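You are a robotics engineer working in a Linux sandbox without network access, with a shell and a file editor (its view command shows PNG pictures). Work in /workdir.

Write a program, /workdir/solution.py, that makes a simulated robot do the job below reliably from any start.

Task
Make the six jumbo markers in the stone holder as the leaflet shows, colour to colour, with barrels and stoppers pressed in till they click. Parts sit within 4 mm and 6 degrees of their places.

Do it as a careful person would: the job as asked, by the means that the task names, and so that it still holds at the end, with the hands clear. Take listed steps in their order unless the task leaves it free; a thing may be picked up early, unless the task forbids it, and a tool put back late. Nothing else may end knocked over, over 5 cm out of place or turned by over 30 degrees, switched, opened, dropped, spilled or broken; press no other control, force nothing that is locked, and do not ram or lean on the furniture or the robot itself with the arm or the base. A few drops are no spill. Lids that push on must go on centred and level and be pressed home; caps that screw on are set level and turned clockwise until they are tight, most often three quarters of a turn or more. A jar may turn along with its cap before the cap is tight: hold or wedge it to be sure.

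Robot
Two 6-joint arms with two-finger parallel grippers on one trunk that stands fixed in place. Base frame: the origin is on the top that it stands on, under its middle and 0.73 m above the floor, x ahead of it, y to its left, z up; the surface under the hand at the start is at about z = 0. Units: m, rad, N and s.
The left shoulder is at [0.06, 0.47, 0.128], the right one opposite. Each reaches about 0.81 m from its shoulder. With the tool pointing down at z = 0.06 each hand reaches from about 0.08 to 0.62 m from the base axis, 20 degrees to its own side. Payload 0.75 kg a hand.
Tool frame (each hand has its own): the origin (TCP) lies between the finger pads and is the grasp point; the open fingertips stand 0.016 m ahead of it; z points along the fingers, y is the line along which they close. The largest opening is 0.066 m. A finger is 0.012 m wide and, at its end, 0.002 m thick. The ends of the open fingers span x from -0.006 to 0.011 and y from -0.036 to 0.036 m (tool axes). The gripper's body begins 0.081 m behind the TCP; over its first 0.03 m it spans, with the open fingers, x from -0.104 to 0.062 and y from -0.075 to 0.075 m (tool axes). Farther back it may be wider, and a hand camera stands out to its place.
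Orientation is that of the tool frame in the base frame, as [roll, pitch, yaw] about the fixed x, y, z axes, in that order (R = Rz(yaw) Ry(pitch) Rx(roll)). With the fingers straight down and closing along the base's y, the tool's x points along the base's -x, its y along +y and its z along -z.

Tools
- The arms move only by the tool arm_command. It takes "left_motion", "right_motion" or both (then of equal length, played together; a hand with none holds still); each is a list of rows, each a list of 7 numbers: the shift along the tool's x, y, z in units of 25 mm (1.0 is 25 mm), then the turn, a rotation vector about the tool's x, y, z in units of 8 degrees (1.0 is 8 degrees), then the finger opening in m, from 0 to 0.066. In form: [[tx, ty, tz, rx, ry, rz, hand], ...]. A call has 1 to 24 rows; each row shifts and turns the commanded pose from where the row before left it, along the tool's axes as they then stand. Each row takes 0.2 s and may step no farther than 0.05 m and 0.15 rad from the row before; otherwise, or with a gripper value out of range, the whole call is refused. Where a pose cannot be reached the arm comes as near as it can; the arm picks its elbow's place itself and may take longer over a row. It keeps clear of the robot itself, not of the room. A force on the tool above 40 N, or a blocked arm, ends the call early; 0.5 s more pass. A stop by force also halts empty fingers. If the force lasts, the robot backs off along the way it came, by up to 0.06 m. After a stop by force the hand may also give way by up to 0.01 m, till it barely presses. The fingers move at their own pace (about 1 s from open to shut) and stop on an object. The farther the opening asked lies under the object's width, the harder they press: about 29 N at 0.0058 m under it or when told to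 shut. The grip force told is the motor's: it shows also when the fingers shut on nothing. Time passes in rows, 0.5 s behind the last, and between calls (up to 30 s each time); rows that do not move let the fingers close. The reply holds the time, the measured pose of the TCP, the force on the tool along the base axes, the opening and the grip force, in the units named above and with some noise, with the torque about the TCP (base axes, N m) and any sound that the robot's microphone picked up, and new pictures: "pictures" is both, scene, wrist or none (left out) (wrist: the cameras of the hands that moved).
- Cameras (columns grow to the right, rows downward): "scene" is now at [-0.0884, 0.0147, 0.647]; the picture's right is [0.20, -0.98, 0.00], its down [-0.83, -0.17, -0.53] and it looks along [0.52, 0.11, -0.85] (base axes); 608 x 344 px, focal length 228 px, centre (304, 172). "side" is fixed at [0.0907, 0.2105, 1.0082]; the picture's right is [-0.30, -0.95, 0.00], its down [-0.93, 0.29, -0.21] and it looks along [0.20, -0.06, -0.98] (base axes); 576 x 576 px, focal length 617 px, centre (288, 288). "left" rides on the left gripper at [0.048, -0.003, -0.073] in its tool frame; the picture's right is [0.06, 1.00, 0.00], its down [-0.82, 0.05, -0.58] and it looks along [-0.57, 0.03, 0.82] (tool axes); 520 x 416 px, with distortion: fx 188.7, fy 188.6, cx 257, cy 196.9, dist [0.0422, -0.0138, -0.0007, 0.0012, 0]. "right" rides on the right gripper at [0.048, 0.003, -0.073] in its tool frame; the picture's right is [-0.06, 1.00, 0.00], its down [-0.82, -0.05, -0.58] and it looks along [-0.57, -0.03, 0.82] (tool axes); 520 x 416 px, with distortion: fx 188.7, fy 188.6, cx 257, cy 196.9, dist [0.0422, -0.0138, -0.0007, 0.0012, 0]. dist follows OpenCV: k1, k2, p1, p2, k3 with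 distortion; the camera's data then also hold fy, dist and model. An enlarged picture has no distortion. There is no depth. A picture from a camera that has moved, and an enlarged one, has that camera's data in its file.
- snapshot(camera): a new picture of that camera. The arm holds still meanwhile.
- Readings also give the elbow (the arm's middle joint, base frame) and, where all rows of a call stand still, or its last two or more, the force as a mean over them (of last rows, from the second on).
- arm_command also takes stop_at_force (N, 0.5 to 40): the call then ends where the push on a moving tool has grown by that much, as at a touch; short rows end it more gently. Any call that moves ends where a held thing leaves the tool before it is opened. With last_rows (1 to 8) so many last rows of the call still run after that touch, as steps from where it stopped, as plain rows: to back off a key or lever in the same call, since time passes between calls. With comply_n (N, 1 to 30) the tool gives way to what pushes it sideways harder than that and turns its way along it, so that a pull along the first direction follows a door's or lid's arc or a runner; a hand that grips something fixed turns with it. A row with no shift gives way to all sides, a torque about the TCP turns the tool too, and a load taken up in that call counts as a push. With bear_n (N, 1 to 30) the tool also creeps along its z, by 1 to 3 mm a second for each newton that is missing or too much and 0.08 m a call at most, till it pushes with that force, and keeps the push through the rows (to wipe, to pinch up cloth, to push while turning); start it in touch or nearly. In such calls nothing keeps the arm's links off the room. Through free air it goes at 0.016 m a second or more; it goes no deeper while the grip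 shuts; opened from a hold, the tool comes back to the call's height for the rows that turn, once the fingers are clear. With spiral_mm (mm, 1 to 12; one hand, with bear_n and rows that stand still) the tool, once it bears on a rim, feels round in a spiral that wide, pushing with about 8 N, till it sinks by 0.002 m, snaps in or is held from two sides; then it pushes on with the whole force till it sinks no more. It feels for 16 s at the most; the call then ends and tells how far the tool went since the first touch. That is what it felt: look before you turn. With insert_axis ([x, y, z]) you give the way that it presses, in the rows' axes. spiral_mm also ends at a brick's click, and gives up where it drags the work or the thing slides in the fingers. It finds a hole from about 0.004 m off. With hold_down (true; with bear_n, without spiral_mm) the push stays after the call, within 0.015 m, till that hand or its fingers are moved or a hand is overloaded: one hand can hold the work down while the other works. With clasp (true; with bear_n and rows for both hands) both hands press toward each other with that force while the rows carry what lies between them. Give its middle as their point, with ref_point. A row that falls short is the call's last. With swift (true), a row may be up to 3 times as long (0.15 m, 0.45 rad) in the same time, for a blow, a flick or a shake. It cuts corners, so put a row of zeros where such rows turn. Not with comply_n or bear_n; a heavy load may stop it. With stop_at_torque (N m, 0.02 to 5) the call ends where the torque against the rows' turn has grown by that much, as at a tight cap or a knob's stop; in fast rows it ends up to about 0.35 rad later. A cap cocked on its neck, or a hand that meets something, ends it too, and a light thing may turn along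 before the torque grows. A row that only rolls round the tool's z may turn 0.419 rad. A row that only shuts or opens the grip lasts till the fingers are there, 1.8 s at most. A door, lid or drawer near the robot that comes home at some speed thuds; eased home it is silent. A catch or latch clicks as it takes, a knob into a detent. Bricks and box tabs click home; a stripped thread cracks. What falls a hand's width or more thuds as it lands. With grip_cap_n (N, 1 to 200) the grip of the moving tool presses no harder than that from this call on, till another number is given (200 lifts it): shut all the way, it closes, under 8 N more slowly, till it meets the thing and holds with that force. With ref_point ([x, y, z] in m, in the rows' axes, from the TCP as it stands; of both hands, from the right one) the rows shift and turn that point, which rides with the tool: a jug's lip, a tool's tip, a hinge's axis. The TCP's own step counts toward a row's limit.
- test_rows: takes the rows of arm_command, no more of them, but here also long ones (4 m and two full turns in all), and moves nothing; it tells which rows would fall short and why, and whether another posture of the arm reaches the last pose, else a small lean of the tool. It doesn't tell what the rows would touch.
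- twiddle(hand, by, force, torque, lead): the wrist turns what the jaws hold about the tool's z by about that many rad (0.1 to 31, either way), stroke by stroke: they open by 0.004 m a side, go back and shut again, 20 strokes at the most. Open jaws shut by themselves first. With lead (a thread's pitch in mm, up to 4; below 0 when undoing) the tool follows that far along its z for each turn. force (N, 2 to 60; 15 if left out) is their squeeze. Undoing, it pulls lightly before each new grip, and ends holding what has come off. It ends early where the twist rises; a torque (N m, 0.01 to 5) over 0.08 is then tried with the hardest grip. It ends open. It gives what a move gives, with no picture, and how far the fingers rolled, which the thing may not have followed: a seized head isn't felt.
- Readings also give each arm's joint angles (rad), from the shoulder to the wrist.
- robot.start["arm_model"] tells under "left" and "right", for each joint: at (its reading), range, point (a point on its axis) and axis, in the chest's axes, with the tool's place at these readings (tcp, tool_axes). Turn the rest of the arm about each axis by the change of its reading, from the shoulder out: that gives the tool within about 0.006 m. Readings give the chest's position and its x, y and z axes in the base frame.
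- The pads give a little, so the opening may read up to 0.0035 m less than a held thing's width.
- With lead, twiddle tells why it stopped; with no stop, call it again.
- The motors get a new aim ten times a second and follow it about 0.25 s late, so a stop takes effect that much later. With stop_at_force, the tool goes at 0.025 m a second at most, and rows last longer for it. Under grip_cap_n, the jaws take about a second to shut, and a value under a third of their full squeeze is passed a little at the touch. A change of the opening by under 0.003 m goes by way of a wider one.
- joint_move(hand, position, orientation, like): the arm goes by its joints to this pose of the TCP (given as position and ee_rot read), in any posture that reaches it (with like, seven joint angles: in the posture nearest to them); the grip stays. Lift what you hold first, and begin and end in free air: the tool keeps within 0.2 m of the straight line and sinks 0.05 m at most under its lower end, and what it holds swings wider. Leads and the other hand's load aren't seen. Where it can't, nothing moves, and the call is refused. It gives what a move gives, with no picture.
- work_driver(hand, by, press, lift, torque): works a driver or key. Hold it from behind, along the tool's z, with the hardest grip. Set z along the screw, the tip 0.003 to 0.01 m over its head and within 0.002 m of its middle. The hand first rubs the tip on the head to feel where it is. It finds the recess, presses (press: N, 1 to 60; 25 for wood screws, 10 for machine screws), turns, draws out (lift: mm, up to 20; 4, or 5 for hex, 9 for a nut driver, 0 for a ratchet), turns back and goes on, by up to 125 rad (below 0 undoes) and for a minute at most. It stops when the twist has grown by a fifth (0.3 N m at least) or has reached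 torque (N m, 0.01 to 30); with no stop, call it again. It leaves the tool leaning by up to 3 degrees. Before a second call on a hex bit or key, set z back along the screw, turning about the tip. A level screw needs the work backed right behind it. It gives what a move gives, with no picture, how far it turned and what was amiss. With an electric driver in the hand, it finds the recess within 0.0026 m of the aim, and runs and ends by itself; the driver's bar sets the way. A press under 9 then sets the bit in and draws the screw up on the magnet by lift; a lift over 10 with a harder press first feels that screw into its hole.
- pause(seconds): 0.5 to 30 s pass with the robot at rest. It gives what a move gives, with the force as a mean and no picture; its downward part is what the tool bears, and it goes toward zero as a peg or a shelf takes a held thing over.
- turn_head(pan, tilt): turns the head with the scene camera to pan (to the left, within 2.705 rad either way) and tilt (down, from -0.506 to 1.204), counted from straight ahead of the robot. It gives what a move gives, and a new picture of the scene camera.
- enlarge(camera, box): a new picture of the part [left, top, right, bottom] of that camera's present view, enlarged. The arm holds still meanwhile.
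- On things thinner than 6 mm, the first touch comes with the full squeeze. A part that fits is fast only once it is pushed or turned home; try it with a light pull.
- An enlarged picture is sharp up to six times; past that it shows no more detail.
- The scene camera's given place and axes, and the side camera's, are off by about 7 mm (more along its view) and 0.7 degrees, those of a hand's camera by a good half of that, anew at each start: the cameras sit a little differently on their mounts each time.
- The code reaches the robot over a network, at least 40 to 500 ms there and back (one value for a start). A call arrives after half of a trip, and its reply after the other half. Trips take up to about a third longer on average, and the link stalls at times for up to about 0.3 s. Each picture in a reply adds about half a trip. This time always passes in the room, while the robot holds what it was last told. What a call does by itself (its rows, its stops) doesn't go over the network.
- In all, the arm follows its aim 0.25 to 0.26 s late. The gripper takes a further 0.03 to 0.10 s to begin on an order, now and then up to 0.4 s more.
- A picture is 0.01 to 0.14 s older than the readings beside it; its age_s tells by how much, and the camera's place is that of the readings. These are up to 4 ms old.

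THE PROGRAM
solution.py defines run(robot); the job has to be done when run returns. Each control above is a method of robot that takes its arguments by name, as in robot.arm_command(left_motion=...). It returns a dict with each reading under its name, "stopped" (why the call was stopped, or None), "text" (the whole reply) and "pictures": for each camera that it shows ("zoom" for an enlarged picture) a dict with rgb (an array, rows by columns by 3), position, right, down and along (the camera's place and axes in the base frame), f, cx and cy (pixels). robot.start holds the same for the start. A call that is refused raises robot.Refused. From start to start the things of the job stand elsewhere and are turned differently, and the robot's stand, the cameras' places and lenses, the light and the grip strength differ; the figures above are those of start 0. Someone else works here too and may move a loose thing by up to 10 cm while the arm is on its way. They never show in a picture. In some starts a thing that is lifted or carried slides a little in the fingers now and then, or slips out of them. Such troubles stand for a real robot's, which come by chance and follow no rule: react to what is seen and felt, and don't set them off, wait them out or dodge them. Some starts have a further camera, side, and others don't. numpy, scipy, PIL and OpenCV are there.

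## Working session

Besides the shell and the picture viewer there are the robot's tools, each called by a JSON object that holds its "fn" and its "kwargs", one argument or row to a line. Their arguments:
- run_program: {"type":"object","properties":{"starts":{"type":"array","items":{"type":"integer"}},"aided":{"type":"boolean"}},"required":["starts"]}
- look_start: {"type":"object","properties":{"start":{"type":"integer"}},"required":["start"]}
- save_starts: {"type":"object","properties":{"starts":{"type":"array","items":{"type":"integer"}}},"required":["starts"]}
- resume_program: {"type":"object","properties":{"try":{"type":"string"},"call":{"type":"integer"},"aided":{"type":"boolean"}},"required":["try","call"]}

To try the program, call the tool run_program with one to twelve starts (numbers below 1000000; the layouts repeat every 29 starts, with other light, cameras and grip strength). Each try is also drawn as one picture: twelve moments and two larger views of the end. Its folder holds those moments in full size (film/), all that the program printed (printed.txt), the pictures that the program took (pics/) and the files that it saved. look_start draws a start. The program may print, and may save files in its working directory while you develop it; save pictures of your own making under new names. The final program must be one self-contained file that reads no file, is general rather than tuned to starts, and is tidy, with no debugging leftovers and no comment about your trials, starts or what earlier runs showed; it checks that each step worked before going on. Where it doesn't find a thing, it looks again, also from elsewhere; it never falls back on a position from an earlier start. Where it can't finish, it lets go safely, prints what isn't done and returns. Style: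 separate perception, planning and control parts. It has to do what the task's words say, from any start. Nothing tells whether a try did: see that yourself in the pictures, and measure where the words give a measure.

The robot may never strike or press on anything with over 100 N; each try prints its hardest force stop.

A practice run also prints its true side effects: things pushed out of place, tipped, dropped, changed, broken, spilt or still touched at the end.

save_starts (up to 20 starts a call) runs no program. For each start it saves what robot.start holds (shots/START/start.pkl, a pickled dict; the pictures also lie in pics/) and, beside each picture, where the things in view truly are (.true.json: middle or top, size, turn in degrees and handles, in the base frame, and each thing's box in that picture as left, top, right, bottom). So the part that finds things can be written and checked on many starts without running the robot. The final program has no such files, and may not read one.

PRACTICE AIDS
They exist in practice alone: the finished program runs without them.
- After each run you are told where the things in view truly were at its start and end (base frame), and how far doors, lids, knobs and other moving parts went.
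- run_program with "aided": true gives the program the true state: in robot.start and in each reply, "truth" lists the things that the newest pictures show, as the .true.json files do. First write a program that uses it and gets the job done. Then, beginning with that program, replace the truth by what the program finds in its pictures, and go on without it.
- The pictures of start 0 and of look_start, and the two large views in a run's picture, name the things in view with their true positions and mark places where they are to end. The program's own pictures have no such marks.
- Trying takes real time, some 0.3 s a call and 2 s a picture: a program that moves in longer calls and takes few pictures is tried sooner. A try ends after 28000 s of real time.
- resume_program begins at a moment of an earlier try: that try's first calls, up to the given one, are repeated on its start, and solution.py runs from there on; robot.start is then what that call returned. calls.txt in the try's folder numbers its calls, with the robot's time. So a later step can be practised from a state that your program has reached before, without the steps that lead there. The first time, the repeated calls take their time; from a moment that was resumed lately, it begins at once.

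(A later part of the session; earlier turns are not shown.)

```bash
cd /workdir; cat src/g_hand.py src/h_job.py
```

```text
# ======================================================================================
# Control: taking and setting parts by sight and feel
# ======================================================================================

NEAR = 0.008          # the gap at the last look
HARDEST_PRESS = 22.0  # N
TEST_PULL = 10.0      # N


class Replan(Exception):
    """A close look shows that a part does not lie as the plan took it to."""


class Hand:
    """An arm with its camera and the part that it holds."""

    def __init__(self, arm, eye, planner):
        self.arm, self.eye, self.planner, self.world = arm, eye, planner, planner.world
        self.side = arm.side
        self.held = self.in_hand = None
        self.parked = self.calibrated = False

    # ---------------------------------------------------------------- moving about

    def hull(self):
        hull = gripper_hull(max(self.arm.opening, self.arm.asked_opening))
        return np.vstack([hull, part_hull(self.held.shape, self.in_hand)]) if self.held else hull

    def go(self, grip):
        self.parked = False
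        self.arm.follow(self.planner.route(self.side, self.arm.grip, grip, self.hull()))

    def go_near(self, grip):
        self.go(self.planner.vantage(self.side, grip, self.hull()))

    def park(self):
        """Wait at the arm's own side, out of the way of the other arm and of the head's view."""
        if not self.parked:
            self.go_near(Pose((0.335, self.arm.linkage.shoulder[1], 0.25), attitude([np.sin(0.5), 0.0, -np.cos(0.5)])))
            self.parked = True

    def holding(self):
        """Whether the fingers still have the held part between them."""
        if self.held and self.arm.opening < 2 * self.held.shape.radius - 0.006:
            self.held = None
        return self.held is not None

    # ---------------------------------------------------------------- looking

    def calibrate(self):
        if not self.calibrated:
            if self.arm.asked_opening < FULLY_OPEN:
                self.arm.set_opening(FULLY_OPEN)
            self.calibrated = self.eye.calibrate(self.arm.grip, self.arm.opening)

    def look(self, block, span, settled=False, but=None):
        """Take a picture, measure the held part in it, and set the arm's readings right by a block.

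        Without a given block, the one that shows best is used if it can be.
        """
        look = self.eye.look(self.world, self.arm.grip, self.arm.opening)
        dump_look(self, look, block, span, settled)  # DEV
        if self.held:
            in_hand = look.measure_held(self.held, self.in_hand, settled)
            if in_hand is None:
                raise Trouble(f"the {self.held.name} does not show in the {self.side} hand")
            self.in_hand = in_hand
        if look.locate(block or look.clearest_block(), span, but):
            self.arm.linkage.correct(self.arm.tool, look.grip)
            note("  offset", self.side, self.arm.linkage.offset * 1000, np.degrees(rotvec_of(self.arm.linkage.grip_in_tool.R)))  # DEV
        elif block:
            raise Trouble(f"the {block.name} is not where it was")
        return look

    def refind(self, part, look, span):
        """Bring a part's pose up to date from a look; a loose one is sought farther if need be."""
        pose = look.measure(part, part.pose, span) if part.block or span < 0.01 else None
        if not pose and not part.block:
            pose = look.search(part, part.pose.p, 0.13)
        if not pose:
            part.not_at += (part.pose.p,)
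            part.put(None)
            raise Trouble(f"the {part.name} is not where it was")
        part.put(pose, part.block, part.hole)

    # ---------------------------------------------------------------- taking

    def take(self, part, grip):
        """Take a part by this grip pose and draw it out of its hole."""
        arm, shape, planned = self.arm, part.shape, part.pose
        lift = clearing_lift(shape, planned, grip.inverse() @ planned)

        def goal(gap=-lift):
            pose = part.pose
            if angle_between(pose.axis, planned.axis) > 0.25 or norm(pose.p - planned.p) > 0.025:
                raise Replan
            swing = np.eye(3) if part.upright else turn_onto(planned.axis, pose.axis)
            return grip.turned(swing, planned.p).shifted(pose.p - planned.p + (lift + gap) * UP)

        arm.asked_opening = working_opening(shape)
        self.go_near(goal(HOVER))
        self.refind(part, self.look(part.block, 0.04), 0.01)
        self.go(goal(HOVER - 0.006))
        self.refind(part, self.look(part.block, 0.012), 0.006)
        arm.lower(goal(NEAR - 0.006), PINCH, 0.003)
        self.refind(part, self.look(part.block, 0.006), 0.004)
        arm.lower(goal(), PINCH, 0.0025)
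        arm.set_opening(0.0)
        if abs(arm.opening - 2 * shape.radius + 0.0015) > 0.003:
            arm.set_opening(working_opening(shape))
            raise Trouble(f"the fingers did not close on the {part.name}")
        found = arm.grip.inverse() @ part.pose
        self.held, self.in_hand = part, Pose(found.p * (1, 0, 1), attitude(unit(found.axis * (1, 0, 1))))
        note("  took", part.name, found.p * 1000, np.degrees(slant_of(found)), found.axis)  # DEV
        in_own_seat, in_hole = part.block is self.world.holder, part.block is not None
        part.put(None)
        if in_own_seat and self.is_fast():
            self.settle_in(self.world.final_seat(part))
        elif in_hole:
            arm.shift(0.045 * UP, 0.015)

    def is_fast(self):
        """Try with a light pull whether the held part has snapped in."""
        self.arm.relax()
        height = self.arm.tool.p[2]
        for _ in range(10):
            self.arm.shift(0.004 * UP)
            if self.arm.tool.p[2] > height + 0.004:
                break
            if -self.arm.force[2] > self.arm.drag + TEST_PULL:
                return True
        return False

    # ---------------------------------------------------------------- setting

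    def put(self, grip, seat):
        """Set the held part into a seat, with the hand turned about as in this grip pose."""
        arm, part = self.arm, self.held

        def goal(gap):
            pose = self.world.final_seat(part).pose if seat.host else seat.pose
            swing = turn_onto(grip.R @ self.in_hand.axis, pose.axis)
            if norm(rotvec_of(swing)) > 0.2:
                raise Replan
            R = swing @ grip.R
            return Pose(pose.p - R @ self.in_hand.p + (seat.depth + gap) * pose.axis * (seat.depth > 0)
                        + gap * UP * (seat.depth == 0), R)

        self.go_near(goal(HOVER))
        self.look(seat.block, 0.04)
        self.go(goal(HOVER))
        look = self.look(seat.block, 0.012)
        if seat.host and seat.host.shape is BARREL:
            self.refind(seat.host, look, 0.003)
        arm.lower(goal(NEAR), self.in_hand(part.shape.tip), 0.002)
        self.look(seat.block, 0.004, settled=True)
        arm.lower(goal(0.0015), self.in_hand(part.shape.tip), 0.0008 if part.shape is STOPPER and seat.host else 0.0015)
        arrived = self.insert(goal(0.0) @ self.in_hand, seat) if seat.depth else self.touch_down()
        if not arrived and not (seat.host and part.shape.clicks and self.is_fast()):
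            arm.shift((seat.depth + 0.02) * UP, 0.015)
            raise Replan
        self.settle_in(seat)

    def insert(self, start, seat):
        """Lead the held part down from the mouth of its hole, where it has the start pose; whether it arrives."""
        arm, shape = self.arm, self.held.shape
        clicks_home, clicks = shape.clicks and seat.host, arm.clicks
        pinch = -pinch_of(self.in_hand) * UP
        for _ in range(40):
            pose = arm.grip @ self.in_hand
            depth = (start.p - pose.p) @ start.axis
            note("  depth", round(depth * 1000, 1), "push", round(arm.push, 1), "tip", (pose(shape.tip) - start(shape.tip)) * 1000, "top", (pose.p - start.p) * 1000)  # DEV
            if arm.clicks > clicks or (not clicks_home and depth > seat.depth - 0.003):
                return True
            allowed = HARDEST_PRESS if clicks_home and depth > 0.35 * seat.depth else TOUCH
            if arm.push > allowed or depth > seat.depth + 0.008:
                return False
            steered = shape.tip + (pinch - shape.tip) * np.clip(depth / 0.015, 0.0, 1.0)
            sideways = (start(steered - depth * UP) - pose(steered)) * LEVEL
            arm.shift(0.5 * sideways - (0.003 if shape is STOPPER or depth < 0.002 else 0.005) * start.axis)
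        return False

    def touch_down(self):
        for _ in range(6):
            if self.arm.push > 1.5:
                break
            self.arm.shift(-0.002 * UP)
        return True

    def settle_in(self, seat):
        """Let go of the held part in its seat, rise and see that it is there."""
        arm, part, shape = self.arm, self.held, self.held.shape
        lift = clearing_lift(shape, seat.pose, self.in_hand)
        arm.relax()
        self.held = None
        arm.set_opening(working_opening(shape))
        if seat.host:
            part.fitted = True
            if shape is not CORE:
                part.put(seat.host.pose @ Pose((FITTED_TOP[shape] - FITTED_TOP[seat.host.shape]) * UP), seat.block, seat.hole)
        elif seat.block:
            part.stand_in(seat.block, seat.hole, RACKED_TOP[shape])
        else:
            part.put(seat.pose)
        arm.shift((lift + 0.03) * UP)
        if seat.host:
            look = self.look(seat.block, 0.012, but=part)
            self.refind(part if part.local else seat.host, look, 0.006)
            note("  SEATED", part.name, (part if part.local else seat.host).local.p * 1000, (part if part.local else seat.host).local.axis)  # DEV


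# ======================================================================================
# Control: the whole job
# ======================================================================================

class Job:
    def __init__(self, robot):
        self.robot, self.world = robot, World()
        arms = [Arm(robot, side) for side in ("left", "right")]
        self.planner = Planner(self.world, {arm.side: arm.linkage for arm in arms})
        self.hands = {arm.side: Hand(arm, Eye(robot, arm.side), self.planner) for arm in arms}

    def survey(self):
        for hand in self.hands.values():
            hand.park()
            if not hand.held:
                hand.calibrate()
        view = overview(self.robot)
        dump_survey(self, view)  # DEV
        Survey(self.world, view, view.stated).update([hand.held for hand in self.hands.values()])

    def use(self, side):
        for hand in self.hands.values():
            if hand.side != side:
                hand.park()
        return self.hands[side]

    def carry(self, hand, seat):
        """Bring the held part into a seat, or if that fails, set it down somewhere."""
        part, shunned = hand.held, []
        for attempt in range(6):
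            move = self.planner.plan_held(hand.side, part, hand.in_hand, [seat], shunned) if attempt < 4 else None
            for seats in self.planner.interim_seats(part):
                move = move or self.planner.plan_held(hand.side, part, hand.in_hand, seats)
            if not move:
                break
            note("PUT", part.name, hand.side, round(move.cost, 1), "final" if move.seat.host else move.seat.pose.p)  # DEV
            try:
                return hand.put(move.grip, move.seat)
            except Replan:
                note("REPLAN put")  # DEV
                shunned += [move.grip] * (attempt > 0)
        raise Trouble(f"the {part.name} found no seat")

    def fit(self, part):
        """Bring one part into its marker."""
        shunned = {side: [] for side in self.hands}
        for _ in range(10):
            if part.fitted:
                return
            try:
                hand = next((hand for hand in self.hands.values() if hand.holding()), None)
                seat = self.world.final_seat(part)
                if not hand:
                    if not part.local:
                        raise Trouble(f"the {part.name} is not in sight")
                    move = self.planner.plan(part, shunned)
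                    note("TAKE", part.name, move.side, round(move.cost, 1), part.pose.p, part.pose.axis)  # DEV
                    hand, seat = self.use(move.side), move.seat
                    hand.take(part, move.grip)
                if hand.held:
                    self.carry(hand, seat)
            except Replan:
                note("REPLAN take")  # DEV
            except Trouble as trouble:
                note("TROUBLE", trouble)  # DEV
                print(f"{trouble}; looking again")
                dev_limit()  # DEV
                self.survey()

    def work(self):
        for shape in (BARREL, CORE, STOPPER):
            self.survey()
            for colour in range(6):
                part = self.world.parts[shape, colour]
                if self.world.host(part).fitted:
                    self.fit(part)
        self.survey()


def run(robot):
    robot = watched(robot)  # DEV
    job = Job(robot)
    try:
        job.work()
    finally:
        saveall()  # DEV
        missing = [part.name for part in job.world.parts.values() if not part.fitted]
        print("Not fitted: " + ", ".join(missing) if missing else "All six markers are made.")
```

```bash
cd /workdir; cat src/c_vision.py
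```

```text
# ======================================================================================
# Perception: fitting outlines to pictures
# ======================================================================================

# Colours as shares of red, green and blue. Shade and sheen move a paint along the line to the table's wood.
WOOD = np.array([0.43, 0.34, 0.23], np.float32)
PAINTS = np.array([(0.76, 0.14, 0.10), (0.66, 0.29, 0.05), (0.53, 0.44, 0.03),
                   (0.19, 0.59, 0.22), (0.14, 0.26, 0.60), (0.37, 0.16, 0.47)], np.float32)
HUES = unit(PAINTS - WOOD)
NARROW = np.array([2.0, 2.0, 2.0, 0.7, 1.5, 1.0], np.float32)     # how much a step aside of that line counts
FAINTEST = np.array([0.13, 0.13, 0.11, 0.10, 0.22, 0.11], np.float32)  # the least tint of a painted pixel
EDGE_NOISE = 0.5  # pixels
EDGE_VOTES = 80   # neighbouring edge points err alike, so an outline counts as so many of them at most


def soft(x, width):
    return np.clip(x / width + 0.5, 0.0, 1.0)


def shares(rgb):
    return (rgb + 0.01 * WOOD) / (rgb.sum(-1, keepdims=True) + 0.01)


def tint(rgb, paint):
    """How far a colour lies from the wood's toward a paint's."""
    away = shares(rgb) - WOOD
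    along = (away * HUES[paint]).sum(-1)
    return np.maximum(along - NARROW[paint] * np.sqrt(np.maximum((away ** 2).sum(-1) - along ** 2, 0.0)), -0.03)


def white_balanced(rgb):
    """The picture with the table's wood brought to its usual colour."""
    colours = shares(rgb[::6, ::6].reshape(-1, 3))
    wooden = colours[(norm(colours - WOOD, axis=1) < 0.085) & (rgb[::6, ::6].max(-1).ravel() > 0.25)]
    return rgb * np.clip(WOOD / np.median(np.vstack([wooden, WOOD]), axis=0), 0.88, 1.12)


class View:
    """An undistorted picture, its camera as stated, and where it shows each paint and where it is dark."""

    def __init__(self, picture):
        self.rgb = white_balanced(picture["rgb"].astype(np.float32) / 255)
        self.height, self.width = self.rgb.shape[:2]
        self.f = picture["f"]
        self.centre = np.array([picture["cx"], picture["cy"]]) - 0.5
        axes = np.column_stack([picture["right"], picture["down"], picture["along"]])
        self.stated = Pose(picture["position"], Rotation.from_matrix(axes).as_matrix())
        self.smooth = cv2.GaussianBlur(self.rgb, (0, 0), 0.7)
        _, self.saturation, self.value = cv2.split(cv2.cvtColor(self.smooth, cv2.COLOR_RGB2HSV))
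        layers = [soft(tint(self.smooth, paint) - FAINTEST[paint], 0.06) * soft(self.value - 0.055, 0.03)
                  for paint in range(6)]
        layers.append(soft(0.55 - self.value / np.median(self.value), 0.2))
        self.paints = np.array([cv2.blur(layer.astype(np.float32), (3, 3)) for layer in layers])
        self.masked = np.zeros(self.rgb.shape[:2], np.uint8)  # pixels that the fingers cover

    def pixels(self, camera, points):
        local = (points - camera.p) @ camera.R
        return local[..., :2] / np.maximum(local[..., 2:], 1e-3) * self.f + self.centre

    def inside(self, pixels, margin=3):
        return ((pixels > margin) & (pixels < np.array([self.width, self.height]) - 1 - margin)).all(-1)

    def lookup(self, image, pixels, layer=None):
        column = np.clip(np.rint(pixels[..., 0]), 0, self.width - 1).astype(int)
        row = np.clip(np.rint(pixels[..., 1]), 0, self.height - 1).astype(int)
        return image[row, column] if layer is None else image[layer, row, column]

    def shows(self, camera, points):
        pixels = self.pixels(camera, points)
        ahead = (points - camera.p) @ camera.axis > 0.02
        return ahead & self.inside(pixels) & (self.lookup(self.masked, pixels) == 0)


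class Outline:
    """Points on expected edges, with their tangents, outward directions and kinds."""

    def __init__(self, strokes=()):
        strokes = [s for s in strokes if len(s[0])]
        self.points, self.tangents, self.outward = (
            np.vstack([s[i] for s in strokes]) if strokes else np.zeros((0, 3)) for i in range(3))
        self.kinds = np.repeat([s[3] for s in strokes], [len(s[0]) for s in strokes]).astype(int)

    def __len__(self):
        return len(self.points)

    def __getitem__(self, which):
        chosen = Outline()
        for name, values in vars(self).items():
            setattr(chosen, name, values[which])
        return chosen


def arc(centre, e1, e2, radius, start, end, count):
    angles = (start + (np.arange(count) + 0.5) / max(count, 1) * (end - start))[:, None]
    radial = np.cos(angles) * e1 + np.sin(angles) * e2
    return centre + radius * radial, np.cos(angles) * e2 - np.sin(angles) * e1, radial


def segment(a, b, outward, count):
    steps = ((np.arange(count) + 0.5) / max(count, 1))[:, None]
    return a + steps * (b - a), np.tile(unit(b - a), (count, 1)), np.tile(outward, (count, 1))


def part_strokes(part, pose, eye, f):
    """The silhouette of a part seen from eye, and the rim of its bore."""
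    axis, toward = pose.axis, eye - pose.p
    eye_height = toward @ axis
    eye_radius = max(norm(toward - eye_height * axis), 1e-6)
    e1 = unit(toward - eye_height * axis)
    e2 = np.cross(axis, e1)
    density = min(f / norm(toward) / 3.0, 900.0)
    strokes = []
    # Seen from close by, the shaded plug of a standing stopper is lost beside the bright rim of its head.
    in_shade = part.shape is STOPPER and axis[2] > 0.9 and norm(toward) < 0.35
    for piece in part.shape.pieces[:1 if in_shade else None]:
        kind = part.colour if piece.look == OWN else piece.look
        corners = piece.corners
        limits = [np.pi if eye_height > corners[0][1] else 0.0]  # each face shows up to this angle
        for (r0, z0), (r1, z1) in zip(corners, corners[1:]):
            slope = (r1 - r0) / (z0 - z1)
            limit = np.arccos(np.clip((r0 - slope * (eye_height - z0)) / eye_radius, -1, 1))
            limits.append(limit)
            if 0.2 < limit < np.pi - 0.2:
                seen = (z0 - z1) * eye_radius / norm(toward - axis * (z0 + z1) / 2)
                for side in (1, -1):
                    radial = np.cos(limit) * e1 + side * np.sin(limit) * e2
                    strokes.append((*segment(pose.p + r0 * radial + z0 * axis, pose.p + r1 * radial + z1 * axis,
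                                             radial, int(min(seen * density, 45))), kind))
        limits.append(np.pi if eye_height < corners[-1][1] else 0.0)
        for i, (radius, height) in enumerate(corners):
            if (i == 0 and not piece.ends[0]) or (i == len(corners) - 1 and not piece.ends[1]):
                continue
            count = int(round(abs(limits[i] - limits[i + 1]) * max(radius * density, 3.0)))
            for side in (1, -1):
                strokes.append((*arc(pose.p + height * axis, e1, side * e2, radius,
                                     limits[i], limits[i + 1], count), kind))
    if part.shape.bore and eye_height > 0.25 * eye_radius:
        count = max(12, int(2 * np.pi * part.shape.bore * density))
        strokes.append((*arc(pose.p, e1, e2, part.shape.bore, 0, 2 * np.pi, count), DARK))
    return strokes


def block_strokes(block, free_holes, eye):
    """The far edges of the grey holder, or the empty holes of a wooden rack."""
    pose = block.pose
    if block.hole_radius:
        return [(*arc(block.hole(i), pose.R[:, 0], pose.R[:, 1], block.hole_radius, 0, 2 * np.pi, 16), DARK)
                for i in free_holes]
    corners = pose(np.array([(-1, -1, 2), (1, -1, 2), (1, 1, 2), (-1, 1, 2)]) * block.size / 2)
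    strokes = []
    for a, b in zip(corners, np.roll(corners, -1, 0)):
        outward = unit(np.cross(b - a, UP))
        if (eye - a) @ outward < 0:
            strokes.append((*segment(a, b, outward, int(norm(b - a) / 0.005)), PALE))
    return strokes


def finger_strokes(opening):
    """The edges of both fingertips in the grip's frame."""
    strokes = []
    for side in (-1, 1):
        near, far, back, outer, outer_back = (
            np.array([x, side * (opening / 2 + y), TIP + z]) for x, y, z in (
                (0.0048, 0.0, 0.0), (-0.0048, 0.0, 0.0), (-0.0130, 0.0022, -0.02),
                (0.0048, 0.0015, 0.0), (0.0085, 0.0108, -0.02)))
        inward = np.array([0.0, -side, 0.0])
        strokes += [(*segment(near, far, inward, 12), DARK), (*segment(far, back, inward, 20), DARK),
                    (*segment(outer, outer_back, UP - inward, 24), DARK)]
    return strokes


def mask_fingers(view, mount, opening):
    """Mark the pixels that the fingers cover; mount is the camera's pose in the grip's frame."""
    for side in (-1, 1):
        corners = np.array([(x, side * (opening / 2 + y), TIP + z) for x, y, z in (
            (0.006, -0.001, 0.001), (-0.006, -0.001, 0.001), (0.006, 0.003, 0.001), (-0.03, 0.003, -0.06),
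            (0.017, 0.032, -0.055), (0.017, 0.09, -0.055), (-0.03, 0.09, -0.06))])
        cv2.fillConvexPoly(view.masked, cv2.convexHull(view.pixels(mount, corners).astype(np.int32)), 1)


def hidden(points, eye, solids, blocks=(), swell=0.0):
    """Which points lie behind or within the blocks or the (shape, pose) solids, swollen by so much."""
    covered = np.zeros(len(points), bool)
    for shape, pose in solids:
        start = (eye - pose.p) @ pose.R
        rays = (points - eye) @ pose.R
        for piece in shape.pieces:
            radius = max(r for r, _ in piece.corners) - 0.0004 + swell
            top, bottom = piece.corners[0][1] - 0.0015 + swell, piece.corners[-1][1] + 0.001 - swell
            a = np.maximum((rays[:, :2] ** 2).sum(1), 1e-12)
            b = rays[:, :2] @ start[:2]
            root = np.sqrt(np.maximum(b * b - a * (start[:2] @ start[:2] - radius ** 2), 0.0))
            levels = (np.array([[top], [bottom]]) - start[2]) / (rays[:, 2] + 1e-12)
            enter = np.maximum((-b - root) / a, levels.min(0))
            leave = np.minimum((-b + root) / a, levels.max(0))
            covered |= (enter < leave) & (enter < 1.0) & (leave > 0.0)
    for block in blocks:
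        half = np.array(block.size) / 2
        start = (eye - block.pose.p) @ block.pose.R - UP * half[2]
        rays = (points - eye) @ block.pose.R + 1e-12
        faces = np.array([(half - 0.0005 - start) / rays, (0.0005 - half - start) / rays])
        enter, leave = faces.min(0).max(1), faces.max(0).min(1)
        covered |= (enter < leave) & (enter < 1.0) & (leave > 0.0)
    return covered


def sample(image, pixels):
    pixels = pixels.astype(np.float32)
    return cv2.remap(image, pixels[..., 0], pixels[..., 1], cv2.INTER_LINEAR, borderMode=cv2.BORDER_REPLICATE)


def find_edges(view, camera, outline, reach):
    """Search across each outline point for its edge: the pixel found, the normal and whether it was found."""
    expected = view.pixels(camera, outline.points)
    along = view.pixels(camera, outline.points + 1e-4 * outline.tangents) - expected
    normals = np.c_[-along[:, 1], along[:, 0]] / (norm(along, axis=1, keepdims=True) + 1e-12)
    outward = view.pixels(camera, outline.points + 1e-4 * outline.outward) - expected
    normals *= np.where((normals * outward).sum(1, keepdims=True) < 0, -1.0, 1.0)
    offsets = np.arange(-reach - 5, reach + 5.01, 0.5)
    rungs = expected[:, None] + offsets[None, :, None] * normals[:, None]
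    colours, smooth = sample(view.rgb, rungs), sample(view.smooth, rungs)
    _, saturation, value = cv2.split(cv2.cvtColor(smooth, cv2.COLOR_RGB2HSV))
    kinds = outline.kinds[:, None]
    painted = tint(smooth, np.minimum(kinds, 5)) * soft(value - 0.045, 0.03)
    likeness = np.select([kinds == DARK, kinds == PALE], [-np.log(value + 0.05) / 0.35, -saturation / 0.35], painted / 0.08)

    middle = np.arange(10, len(offsets) - 10)
    before, after = colours[:, middle - 2], colours[:, middle + 2]
    contrast = norm(after - before, axis=2) / (norm(after + before, axis=2) / 2 + 0.08)
    fitting = np.maximum(likeness[:, middle - 5], likeness[:, middle - 10]) - likeness[:, middle + 5]
    score = np.minimum(fitting, 1) * (fitting > 0.4) * contrast * np.exp(-0.5 * (offsets[middle] / reach) ** 2)
    best = middle[score.argmax(1)]

    rows, window = np.arange(len(best))[:, None], best[:, None] + np.arange(-4, 5)
    profile = colours[rows, window]
    slopes = np.einsum("ijk,ik->ij", np.diff(profile, axis=1), profile[:, -1] - profile[:, 0])
    slopes = np.maximum(slopes - 0.15 * slopes.max(1, keepdims=True), 0)
    shift = offsets[best] + slopes @ (np.arange(-4, 4) + 0.5) * 0.5 / (slopes.sum(1) + 1e-9)
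    found = expected + shift[:, None] * normals
    return found, normals, (score.max(1) > 0.04) & view.inside(found)


@dataclass
class Fit:
    """A camera pose that lays an outline on a picture's edges."""
    camera: Pose
    outline: Outline
    matched: np.ndarray      # per outline point: its edge was found where the pose puts it

    def count(self):
        return int(self.matched.sum())

    def share(self):
        return self.count() / max(len(self.outline), 1)

    def merit(self):
        """The share, made less where it rests on few points."""
        return self.count() / (len(self.outline) + 6)


def rigid(points):
    return np.zeros((len(points), 3, 0))


def fit_camera(view, camera, outline_from, slack, reaches, pivot=None, prior=None, play=rigid):
    """Move the camera until outline_from(camera) lies on the picture's edges, sought within each reach in turn.

    slack is how far (m, then rad about the pivot) the result is expected to lie from the prior pose.
    play(points) gives further ways in which the points may have moved, each by as much as is to be expected.
    """
    prior = prior or camera
    pivot = camera.p if pivot is None else pivot
    played = np.zeros(play(np.zeros((1, 3))).shape[2])
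    stiffness = np.r_[1.0 / np.repeat(slack, 6 // len(slack)) ** 2, np.ones(len(played))]
    for reach in reaches:
        outline = outline_from(camera)
        if len(outline) < 8:
            return Fit(camera, outline, np.zeros(len(outline), bool))
        ways = play(outline.points)
        outline.points = outline.points + ways @ played
        found, normals, valid = find_edges(view, camera, outline, reach)
        for _ in range(4):
            misses = ((found - view.pixels(camera, outline.points)) * normals).sum(1)
            local = (outline.points - camera.p) @ camera.R
            gradient = np.c_[normals, -(normals * local[:, :2]).sum(1) / local[:, 2]] * view.f / local[:, 2:]
            gradient = gradient @ camera.R.T
            jacobian = np.c_[-gradient, np.cross(gradient, outline.points - pivot), np.einsum("ij,ijk->ik", gradient, ways)]
            weights = valid / (1 + (misses / (0.3 * reach)) ** 2) * min(1.0, EDGE_VOTES / len(outline)) / EDGE_NOISE ** 2
            back = prior @ camera.inverse()
            pull = np.r_[back(pivot) - pivot, rotvec_of(back.R), -played]
            normal = jacobian.T @ (jacobian * weights[:, None]) + np.diag(stiffness)
            step = np.linalg.solve(normal, jacobian.T @ (weights * misses) + stiffness * pull)
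            camera = camera.turned(turn(step[3:6]), pivot).shifted(step[:3])
            outline.points, played = outline.points + ways @ step[6:], played + step[6:]
    return Fit(camera, outline, valid & (np.abs(misses) < 1.0))


def best_shift(view, camera, outline, shifts, depth=0.003):
    """Of these shifts of an outline, the one that leaves most paint inside and least outside; and its score."""
    painted = outline.kinds < DARK
    outline = outline[painted if painted.any() else outline.kinds == DARK]
    outline = outline[::max(1, len(outline) // 100)]
    if not len(outline):
        return np.zeros(3), 0.0
    score = -0.2 * norm(shifts, axis=1)
    for sign in (1, -1):
        pixels = view.pixels(camera, (outline.points - sign * depth * outline.outward)[None] + shifts[:, None])
        score += sign * (view.lookup(view.paints, pixels, outline.kinds[None]) * view.inside(pixels)).mean(1)
    return shifts[score.argmax()], score.max()


def solids_of(parts):
    return [(part.shape, part.pose) for part in parts]


def visible(view, camera, world, outline, but=None, also_hiding=()):
    """Which points of an outline the picture shows: not hidden, and not set against their own paint."""
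    parts = [part for part in world.located() if part is not but]
    shown = view.shows(camera, outline.points)
    shown &= ~hidden(outline.points, camera.p, solids_of(parts) + list(also_hiding), world.blocks())
    beyond = camera.p + 3 * (outline.points + 0.001 * outline.outward - camera.p)
    for colour in set(outline.kinds[shown]):
        painted = shown & (outline.kinds == colour)
        shown[painted] = ~hidden(beyond[painted], camera.p, solids_of(part for part in parts if part.colour == colour))
    return shown


def world_outline(view, camera, world, things, also_hiding=()):
    """The visible outline of these parts and blocks."""
    strokes = []
    for thing in things:
        if isinstance(thing, Block):
            strokes += block_strokes(thing, world.free_holes(thing), camera.p)
        elif view.inside(view.pixels(camera, thing.pose.p), -250):
            strokes += part_strokes(thing, thing.pose, camera.p, view.f)
    outline = Outline(strokes)
    outline = outline[view.shows(camera, outline.points)]
    return outline[visible(view, camera, world, outline, None, also_hiding)]


def part_outline(view, camera, part, pose):
    """A part's outline as far as it lies in the picture and the part itself does not hide it."""
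    outline = Outline(part_strokes(part, pose, camera.p, view.f))
    return outline[view.inside(view.pixels(camera, outline.points))
                   & ~hidden(outline.points, camera.p, [(part.shape, pose)])]


def fit_mount(view, stated, opening):
    """The camera's pose in the grip's frame, from the fingertips in its picture."""
    outline = Outline(finger_strokes(opening))
    shifts = lattice((0.016, 0.001), (0.012, 0.001), (0.018, 0.002))
    light = np.log(view.value + 0.03)
    few = outline[::3]
    outside, inside = (view.lookup(light, view.pixels(stated, (few.points + d * few.outward)[None] - shifts[:, None]))
                       for d in (0.001, -0.001))
    start = stated.shifted(shifts[np.argmax(np.clip(outside - inside, -1, 0.7).sum(1))])
    return fit_camera(view, start, lambda camera: outline[view.shows(camera, outline.points)],
                      (0.02, 0.002), (6, 4, 3, 2))


def fit_part(view, camera, part, pose, slack, pivot, shown):
    """Fit one part's pose, starting from pose, to those of its outline's points that shown(outline) lets through."""
    def outline_from(moved):
        outline = part_outline(view, moved, part, pose)
        placed = outline[:]
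        placed.points = (camera @ moved.inverse())(outline.points)
        return outline[shown(placed)]

    reaches = np.clip(np.rint(np.array([0.003, 0.002, 0.001, 0.0, 0.0]) * view.f / norm(pose.p - camera.p)), 2, 10)
    fit = fit_camera(view, camera, outline_from, slack, reaches, pivot)
    moved = camera @ fit.camera.inverse() @ pose
    return Pose(moved.p, attitude(moved.axis)), fit
```

```bash
cd /workdir; cat src/d1_survey.py src/d2_eye.py
```

```text
# ======================================================================================
# Perception: finding things anywhere in a picture
# ======================================================================================

WORK_AREA = np.array([(0.0, 0.35, 0.0), (0.0, -0.35, 0.0), (0.56, -0.42, 0.0), (0.56, 0.4, 0.0),
                      (0.45, 0.56, 0.14), (0.12, 0.56, 0.14)])
CELL = 0.0035
SIZE_TELLS = 0.2  # up to this distance, a part's size in the picture tells how far off it is
TABLE = np.stack(np.meshgrid(np.arange(-0.02, 0.66, CELL), np.arange(-0.55, 0.62, CELL), 0.0, indexing="ij"), -1)[:, :, 0]
HOLE = Shape("hole", 0.0, 0.0074, (Piece(((0.0074, 0.0), (0.0074, -0.0001)), DARK),))


def overview(robot):
    """A sharp picture of the work area, put together from four enlargements."""
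    wide = View(robot.turn_head(pan=0.1, tilt=1.0)["pictures"]["scene"])
    corners, frame = wide.pixels(wide.stated, WORK_AREA), np.array([wide.width, wide.height])
    size = frame * min(0.5, (np.ptp(corners, axis=0) / frame).max() / 2)
    origin = np.clip((corners.min(0) + corners.max(0)) / 2 - size, 0, frame - 2 * size)
    tiles = [[robot.enlarge(camera="scene", box=np.r_[origin + size * (i, j), origin + size * (i + 1, j + 1)].tolist())
              ["pictures"]["zoom"] for i in range(2)] for j in range(2)]
    return View(dict(tiles[0][0], rgb=np.vstack([np.hstack([tile["rgb"] for tile in row]) for row in tiles])))


class Survey:
    """Brings the world up to date with one picture, taken from a known camera pose."""

    def __init__(self, world, view, camera):
        self.world, self.view, self.camera = world, view, camera

    def update(self, held):
        """Find the blocks and all parts that are neither fitted nor held. What is hidden keeps its pose."""
        world = self.world
        if not self.find_holder():
            raise Trouble("the holder is not in sight")
        parts = [part for part in world.parts.values() if not part.fitted and part not in held]
        for shape, rack in world.racks.items():
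            self.find_rack(rack, shape, [part for part in parts if part.shape is shape
                                         and (part.block is rack or not part.local)])
        if world.leaflet is None:
            world.leaflet = self.find_leaflet()
        world.bare_spots = self.find_bare_spots()
        for part in parts:
            if not part.block:
                part.put(self.find_loose(part) or part.local)

    def at_height(self, point, height):
        """The point on the same line of sight at another height."""
        eye = self.camera.p
        return eye + (point - eye) * (height - eye[2]) / (point[2] - eye[2])

    def likeness(self, shape, top, spots):
        """For each paint and spot: how well a part standing there, with its top at that height, fits the picture."""
        outline = Outline(part_strokes(Part(shape, 0), Pose(), np.array([0.4, 0.0, 0.6]), 800.0))
        outline = outline[(outline.points[:, 2] > -0.05) & (outline.kinds == (DARK if shape is HOLE else 0))]
        outline = outline[::max(1, len(outline) // 16)]
        toward = unit((self.camera.p - spots) * LEVEL)
        across = np.cross(UP, toward)
        score = 0.0
        for sign in (1, -1):
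            for x, y, z in outline.points - sign * 0.0025 * outline.outward:
                pixels = self.view.pixels(self.camera, spots * LEVEL + x * toward + y * across + (top + z) * UP)
                score += sign * self.view.lookup(self.view.paints, pixels, slice(None)) * self.view.inside(pixels)
        return score / len(outline)

    # ---------------------------------------------------------------- holder and racks

    def search_block(self, block, maps):
        """The three poses in which a block's holes collect the most from these maps, one over the table for each hole."""
        best, yaws = np.full(TABLE.shape[:2], -np.inf), np.zeros(TABLE.shape[:2])
        for yaw in np.radians(np.arange(0, 360, 2.5)):
            steps = np.rint(block.holes @ turn(yaw * UP)[:2, :2].T / CELL).astype(int)
            total = sum(np.roll(layer, -step, (0, 1)) for layer, step in zip(maps, steps))
            yaws, best = np.where(total > best, yaw, yaws), np.maximum(total, best)
        if block.pose:
            best[norm(TABLE - block.pose.p, axis=-1) > 0.16] = -np.inf
        for other in self.world.blocks():
            if other is not block and other.size[1] > block.size[1]:  # a small rack's holes also match a large one's
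                best[other.covers(TABLE)] = -np.inf
        poses = []
        for _ in range(3):
            cell = np.unravel_index(best.argmax(), best.shape)
            poses.append(on_table(*TABLE[cell][:2], yaws[cell]))
            best[norm(TABLE - TABLE[cell], axis=-1) < 0.015] = -np.inf
        return poses

    def fit_block(self, block, pose):
        """Set a block down near this pose where its outline fits best; return the share of it that fits."""
        block.pose = pose
        things = self.world.with_parts(block)
        middle = pose.p + UP * np.mean([block.size[2]] + [part.local.p[2] for part in things[1:]])
        fit = fit_camera(self.view, self.camera, lambda camera: world_outline(self.view, camera, self.world, things),
                         (0.01, 0.01, 0.01, 0.01, 0.01, 0.05), (6, 4, 3, 2), middle)
        moved = self.camera @ fit.camera.inverse()
        block.pose = on_table(*self.at_height(moved(middle), middle[2])[:2], (moved @ pose).yaw)
        note("  block", block.name, block.pose.p, fit.count(), round(fit.share(), 2), len(things) - 1)  # DEV
        return fit.share() if fit.count() > 40 else 0.0

    def find_holder(self):
        holder, before = self.world.holder, self.world.holder.pose
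        for colour in range(6):
            self.world.parts[CAP, colour].stand_in(holder, colour, FITTED_TOP[CAP])
        if before and self.fit_block(holder, before) > 0.65:
            return True
        maps = self.likeness(CAP, FITTED_TOP[CAP], TABLE)[:6]
        for part in self.world.with_parts(holder)[1:]:
            if part.fitted and part.shape is not CAP:
                maps[part.colour] += self.likeness(part.shape, FITTED_TOP[part.shape], TABLE)[part.colour]
        found = self.fit_block(holder, self.search_block(holder, maps)[0]) > 0.4
        holder.pose = holder.pose if found else before
        return found

    def fill_rack(self, shape, parts, pose):
        """See which of these parts stand in which holes of their rack if it has this pose, and fit it."""
        rack = self.world.racks[shape]
        spots = pose(np.c_[rack.holes, np.zeros(len(rack.holes))]) + lattice((0.004, 0.002), (0.004, 0.002), (0, 1))[:, None]
        likeness = self.likeness(shape, RACKED_TOP[shape], spots).max(1)[[part.colour for part in parts]]
        for part in parts:
            part.put(None)
        for row, hole in zip(*linear_sum_assignment(-likeness)):
            if likeness[row, hole] > 0.4:
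                parts[row].stand_in(rack, hole, RACKED_TOP[shape])
        return self.fit_block(rack, pose)

    def find_rack(self, rack, shape, parts):
        before = rack.pose
        if before and self.fill_rack(shape, parts, before) > 0.65:
            return True
        layer = 0.7 * self.likeness(HOLE, rack.size[2], TABLE)[DARK]
        if parts:
            layer = np.maximum(layer, self.likeness(shape, RACKED_TOP[shape], TABLE)[[p.colour for p in parts]].max(0))
        pose = max(self.search_block(rack, [layer] * len(rack.holes)), key=lambda pose: self.fill_rack(shape, parts, pose))
        found = self.fill_rack(shape, parts, pose) > 0.4
        if not found:
            rack.pose = before
            for part in parts:
                part.put(None)
        return found

    # ---------------------------------------------------------------- loose parts

    def seeds(self, part, near, radius):
        """Spots of the table or of a block's top where the part's paint shows and nothing known explains it."""
        cells = TABLE + part.shape.radius * UP
        pixels = self.view.pixels(self.camera, cells)
        paint = self.view.lookup(self.view.paints, pixels, part.colour) * self.view.shows(self.camera, cells)
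        painted = paint > 0.2
        others = [(other.shape, other.pose) for other in self.world.located()
                  if other.colour == part.colour and other is not part]
        paint[painted] *= ~hidden(cells[painted], self.camera.p, others, swell=0.004)
        blobs = cv2.blur(paint, (3, 3)) - cv2.blur(paint, (13, 13))
        blobs[(norm((TABLE - near) * LEVEL, axis=-1) > radius) | self.world.behind_leaflet(TABLE)] = 0
        for _ in range(4):
            if blobs.max() < 0.3:
                break
            point = cells.reshape(-1, 3)[blobs.argmax()]
            blobs[norm(cells - point, axis=-1) < 0.025] = 0
            yield point * LEVEL
            for block in self.world.blocks():
                above = self.at_height(point, point[2] + block.size[2])
                if block.covers(above):
                    yield above - point[2] * UP

    def guesses(self, part, spot):
        """The few ways of standing or lying near a spot that suit the part's paint best."""
        shape, scored = part.shape, []
        for axis in (*level_directions(24), *([UP, -UP] if shape is STOPPER else [])):
            pose = resting(shape, spot, axis)
            shifts = lattice((0.01, 0.002), (0.01, 0.002), (shape.length / 2, 0.002)) @ pose.R.T
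            outline = part_outline(self.view, self.camera, part, pose)
            shift, score = best_shift(self.view, self.camera, outline, shifts[abs(shifts[:, 2]) < 0.001], 0.0015)
            scored.append((score + (axis[2] > 0.5), pose.shifted(shift)))
        return [pose for _, pose in sorted(scored, key=lambda entry: -entry[0])[:5]]

    def try_pose(self, part, pose):
        """Fit a loose part from this pose on: the fit's merit and the pose."""
        view, camera = self.view, self.camera
        height = pose(part.shape.tip / 2)[2]
        shifts = lattice((0.0028, 0.0007), (0.0028, 0.0007), (0.0, 1.0)) @ attitude(pose.p - camera.p).T
        pose = pose.shifted(best_shift(view, camera, part_outline(view, camera, part, pose), shifts, 0.0008)[0])
        fitted, fit = fit_part(view, camera, part, pose, (0.005, 0.005, 0.005, 0.01, 0.01, 0.2), pose(part.shape.tip / 2),
                               lambda outline: visible(view, camera, self.world, outline, part))
        seen = len(fit.outline) / max(len(part_outline(view, camera, part, fitted)), 1)
        usual = np.interp(pose.axis[2], (-1, 0, 1), (-0.2, 0.0, 0.1))  # most stoppers stand on their plugs
        middle = fitted(part.shape.tip / 2)
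        note("   loose", part.name, pose.p * 1000, pose.axis, fit.count(), round(fit.share(), 2), round(seen, 2), (middle[2] - height) * 1000)  # DEV
        if norm(middle - camera.p) > SIZE_TELLS:
            fitted = fitted.shifted(self.at_height(middle, height) - middle)
        return (fit.share() * min(1.0, 0.4 + seen) + usual) * (fit.count() >= 12), fitted

    def find_loose(self, part, near=(0.0, 0.0, 0.0), radius=np.inf):
        """The pose of a part that stands or lies about, or None."""
        tries = [self.try_pose(part, pose) for spot in self.seeds(part, near, radius) for pose in self.guesses(part, spot)]
        merit, pose = max(tries, key=lambda entry: entry[0], default=(0.0, None))
        note("  found", part.name, round(merit, 2), sorted([round(t[0], 2) for t in tries])[::-1][:8])  # DEV
        return pose if merit > 0.6 else None

    # ---------------------------------------------------------------- surroundings

    def find_leaflet(self):
        """The ends of the foot of the leaflet, a large white sheet that stands behind the work."""
        pixels = self.view.pixels(self.camera, TABLE)
        saturation, value = (self.view.lookup(image, pixels) for image in (self.view.saturation, self.view.value))
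        shown = self.view.inside(pixels)
        white = shown & (saturation < 0.6 * np.median(saturation[shown])) & (value > 0.85 * np.median(value[shown]))
        white &= ~self.world.holder.covers(TABLE, 0.03) & (TABLE[..., 0] > 0.25) & (abs(TABLE[..., 1]) < 0.5)
        white = cv2.morphologyEx(white.astype(np.uint8), cv2.MORPH_CLOSE, np.ones((3, 3)))
        _, labels, stats, _ = cv2.connectedComponentsWithStats(cv2.morphologyEx(white, cv2.MORPH_OPEN, np.ones((5, 5))))
        if len(stats) < 2 or stats[1:, cv2.CC_STAT_AREA].max() * CELL ** 2 < 0.01:
            return None
        sheet = labels == 1 + stats[1:, cv2.CC_STAT_AREA].argmax()
        rim = cv2.convexHull(TABLE[sheet][:, :2].astype(np.float32))[:, 0].astype(float)
        sides = np.roll(rim, -1, 0) - rim
        foot = unit(sides[np.argmax(-sides[:, 1])])
        back = np.array([-foot[1], foot[0]])
        low = rim[rim @ back < (rim @ back).min() + 0.03] @ foot
        return np.array([np.r_[(rim @ back).min() * back + end * foot, 0.0] for end in (low.min(), low.max())])

    def find_bare_spots(self):
        """Spots in front of the robot round which the picture shows nothing but the table's own colour."""
        pixels = self.view.pixels(self.camera, TABLE)
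        colour = self.view.lookup(self.view.smooth, pixels)
        tint = colour / (colour.sum(-1, keepdims=True) + 1e-3)
        shown = self.view.inside(pixels)
        plain = shown & (norm(tint - np.median(tint[shown], axis=0), axis=-1) < 0.06)
        bare = cv2.erode(plain.astype(np.uint8), np.ones((21, 21)))
        return TABLE[::7, ::7][bare[::7, ::7] > 0]


# ======================================================================================
# Perception: a hand's camera
# ======================================================================================

class Eye:
    """Takes a hand's pictures and knows where its camera sits in the grip's frame."""

    def __init__(self, robot, side):
        self.robot, self.side, self.mount = robot, side, None

    def enlarged(self, zoom, top=0.0):
        raw = self.robot.start["pictures"][self.side]
        height, width = np.array(raw["rgb"].shape[:2]) / zoom
        box = [raw["cx"] - width / 2, top * height, raw["cx"] + width / 2, (top + 1) * height]
        return View(self.robot.enlarge(camera=self.side, box=[float(x) for x in box])["pictures"]["zoom"])

    def calibrate(self, grip, opening):
        """Find the camera's place from the open fingertips; return whether they showed clearly."""
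        view = self.enlarged(2.2, 0.4)
        fit = fit_mount(view, grip.inverse() @ view.stated, opening)
        self.mount = fit.camera
        shown_fit("mount", view, fit, self.mount.p * 1000)  # DEV
        return fit.share() > 0.75

    def look(self, world, grip, opening, zoom=1.8):
        view = self.enlarged(zoom)
        mask_fingers(view, self.mount, opening)
        return CloseLook(world, view, self.mount, grip)


class CloseLook:
    """What one picture from a hand's camera tells about the hand, the part in it and the things before it."""

    def __init__(self, world, view, mount, grip):
        self.world, self.view, self.mount = world, view, mount
        self.camera = grip @ mount
        self.held = []  # the shape in the fingers, with its pose in the grip's frame

    @property
    def grip(self):
        return self.camera @ self.mount.inverse()

    def hiding(self, camera):
        return [(shape, camera @ self.mount.inverse() @ in_hand) for shape, in_hand in self.held]

    def block_outline(self, block, camera, but=None):
        things = [thing for thing in self.world.with_parts(block) if thing is not but]
        return world_outline(self.view, camera, self.world, things, self.hiding(camera))

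    def clearest_block(self):
        return max(self.world.blocks(), key=lambda block: len(self.block_outline(block, self.camera)))

    def locate(self, block, span, but=None):
        """Find the camera's true pose from a block that is within span of where it should show."""
        shifts = lattice((span, span / 12), (span, span / 12), (span / 2, span / 6))
        shift, _ = best_shift(self.view, self.camera, self.block_outline(block, self.camera, but), shifts)
        fit = fit_camera(self.view, self.camera.shifted(-shift), lambda camera: self.block_outline(block, camera, but),
                         (span / 2, span), (12, 8, 5, 3, 2, 2), prior=self.camera, play=block.leaning)
        shown_fit("locate " + block.name, self.view, fit, (fit.camera.p - self.camera.p) * 1000, np.degrees(rotvec_of(fit.camera.R @ self.camera.R.T)))  # DEV
        if fit.share() < 0.45 or fit.count() < 50:
            return False
        self.camera = fit.camera
        return True

    def measure(self, part, pose, span):
        """The true pose of a part that is within span of this pose, or None if it does not show there."""
        def shown(outline):
            return visible(self.view, self.camera, self.world, outline, part, self.hiding(self.camera))

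        pivot, slack = pose(part.shape.tip / 2), (0.003, 0.003, 0.002, 0.01, 0.01, 0.1)
        shifts = lattice((span, 0.001), (span, 0.001), (0.002, 0.002))
        if part.hole is not None:
            pivot, slack = part.block.hole(part.hole, part.block.rim - FOOT), (0.0006, 0.0006, 0.0002, 0.02, 0.02, 0.001)
        outline = part_outline(self.view, self.camera, part, pose)
        outline = outline[shown(outline) & (outline.points[:, 2] > pose.p[2] - 0.03)]
        shift, _ = best_shift(self.view, self.camera, outline, shifts, 0.0015)
        moved = pose.shifted(shift) if part.hole is None else pose.turned(turn_onto(pose.p - pivot, pose.p + shift - pivot), pivot)
        fits = [fit_part(self.view, self.camera, part, start, slack, pivot, shown) for start in (pose, moved)]
        found, fit = max(fits, key=lambda entry: entry[1].count())
        shown_fit("measure " + part.name, self.view, fit, (found.p - pose.p) * 1000, found.axis)  # DEV
        return found if fit.share() > 0.45 and fit.count() > 20 else None

    def measure_held(self, part, in_hand, settled):
        """A held part's pose in the grip's frame, or None if it does not show.

        It may have slid or swung between the pads. The last pose only gives way to a clearly better one.
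        """
        view, mount = self.view, self.mount

        def shown(outline):
            return view.shows(mount, outline.points)

        def fitted(pose, slack=(0.003, 0.001, 0.003, 0.01, 0.03 if part.shape is STOPPER else 0.06, 0.01)):
            return fit_part(view, mount, part, pose, slack, PINCH, shown)

        def swung(angle):
            pose = in_hand.turned(turn([0.0, angle, 0.0]), PINCH)
            outline = part_outline(view, mount, part, pose)
            along = np.column_stack([np.cross([0.0, 1.0, 0.0], pose.axis), [0.0, 1.0, 0.0], pose.axis])
            shifts = lattice((0.006, 0.001), (0.0, 1.0), (0.016, 0.001)) @ along.T
            shift, score = best_shift(view, mount, outline[shown(outline)], shifts, 0.001)
            return score, pose.shifted(shift)

        pose, fit = fitted(in_hand, (1e-5, 1e-4)) if settled else fitted(in_hand)
        shown_fit("held kept " + part.name, view, fit, pose.p * 1000, np.degrees(slant_of(pose)), pose(part.shape.tip) * 1000)  # DEV
        if fit.share() < 0.85:
            bands = np.radians(np.arange(-50, 55, 3)).reshape(7, -1)
            moved, moved_fit = max((fitted(max(map(swung, band), key=lambda entry: entry[0])[1]) for band in bands),
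                                   key=lambda entry: entry[1].merit())
            shown_fit("held moved " + part.name, view, moved_fit, moved.p * 1000, np.degrees(slant_of(moved)), moved(part.shape.tip) * 1000)  # DEV
            if moved_fit.merit() > fit.merit() + 0.1:
                pose, fit = moved, moved_fit
        if fit.merit() < 0.35:
            return None
        self.held = [(part.shape, pose)]
        return pose

    def search(self, part, near=(0.0, 0.0, 0.0), radius=np.inf):
        return Survey(self.world, self.view, self.camera).find_loose(part, near, radius)
```

View /workdir/start0/pics/000_scene.png

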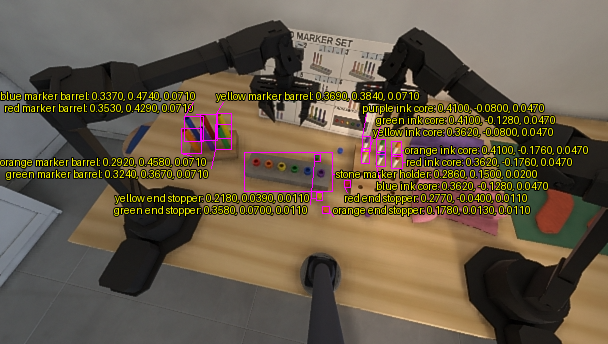

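```bash
cd /workdir; ls runs | tail -8; ls runs/016_start2; grep -n -E "^(TAKE|PUT|TROUBLE|REPLAN|SURVEY)|SEATED|took" runs/016_start1/trace.txt | cut -c1-160 | head -60
```

```text
014_start6
014_start7
014_start9
015_start0
016_start0
016_start1
016_start2
016_start3
calls.txt
dumps.pkl
film
film.png
pics
printed.txt
solution.py
trace.txt
7:SURVEY #11
104:TAKE red barrel left 0.3 [0.29 0.3  0.14] [0. 0. 1.]
133:  took red barrel [-4.66  0.01 -4.41] 17.66866193305461 [-0.3   0.   -0.95]
135:PUT red barrel left 0.0 final
189:  SEATED red barrel [-105.23   -0.47  142.44] [0.02 0.02 1.  ]
190:TAKE orange barrel left 0.4 [0.24 0.35 0.14] [0. 0. 1.]
218:  took orange barrel [-3.43  0.7  -4.63] 9.93676227904903 [-0.17  0.01 -0.98]
220:PUT orange barrel left 0.5 final
277:  SEATED orange barrel [-62.88  -1.44 143.09] [ 0.03 -0.02  1.  ]
278:TAKE yellow barrel left 0.4 [0.28 0.25 0.14] [0. 0. 1.]
306:  took yellow barrel [-3.07 -0.77 -4.37] 9.940330105841529 [-0.17  0.   -0.98]
308:PUT yellow barrel left 0.5 final
366:  SEATED yellow barrel [-19.54  -1.1  141.75] [ 0.04 -0.    1.  ]
367:TAKE green barrel left 0.7 [0.23 0.25 0.14] [0. 0. 1.]
395:  took green barrel [-2.69  0.18 -4.49] 8.994837645663036 [-0.16  0.   -0.99]
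397:PUT green barrel left 0.9 final
441:REPLAN put
442:PUT green barrel left 1.7 final
497:REPLAN put
498:PUT green barrel left 2.1 final
539:REPLAN put
540:PUT green barrel left 3.2 final
596:  SEATED green barrel [ 21.34   0.01 142.07] [-0.02  0.02  1.  ]
597:TAKE blue barrel left 1.1 [0.29 0.35 0.14] [0. 0. 1.]
609:TROUBLE the barrel rack is not where it was
612:SURVEY #279
699:TAKE blue barrel left 1.1 [0.29 0.35 0.14] [0. 0. 1.]
704:TROUBLE the barrel rack is not where it was
707:SURVEY #289
794:TAKE blue barrel left 1.1 [0.29 0.35 0.14] [0. 0. 1.]
799:TROUBLE the barrel rack is not where it was
802:SURVEY #299
889:TAKE blue barrel left 1.1 [0.29 0.35 0.14] [0. 0. 1.]
894:TROUBLE the barrel rack is not where it was
```

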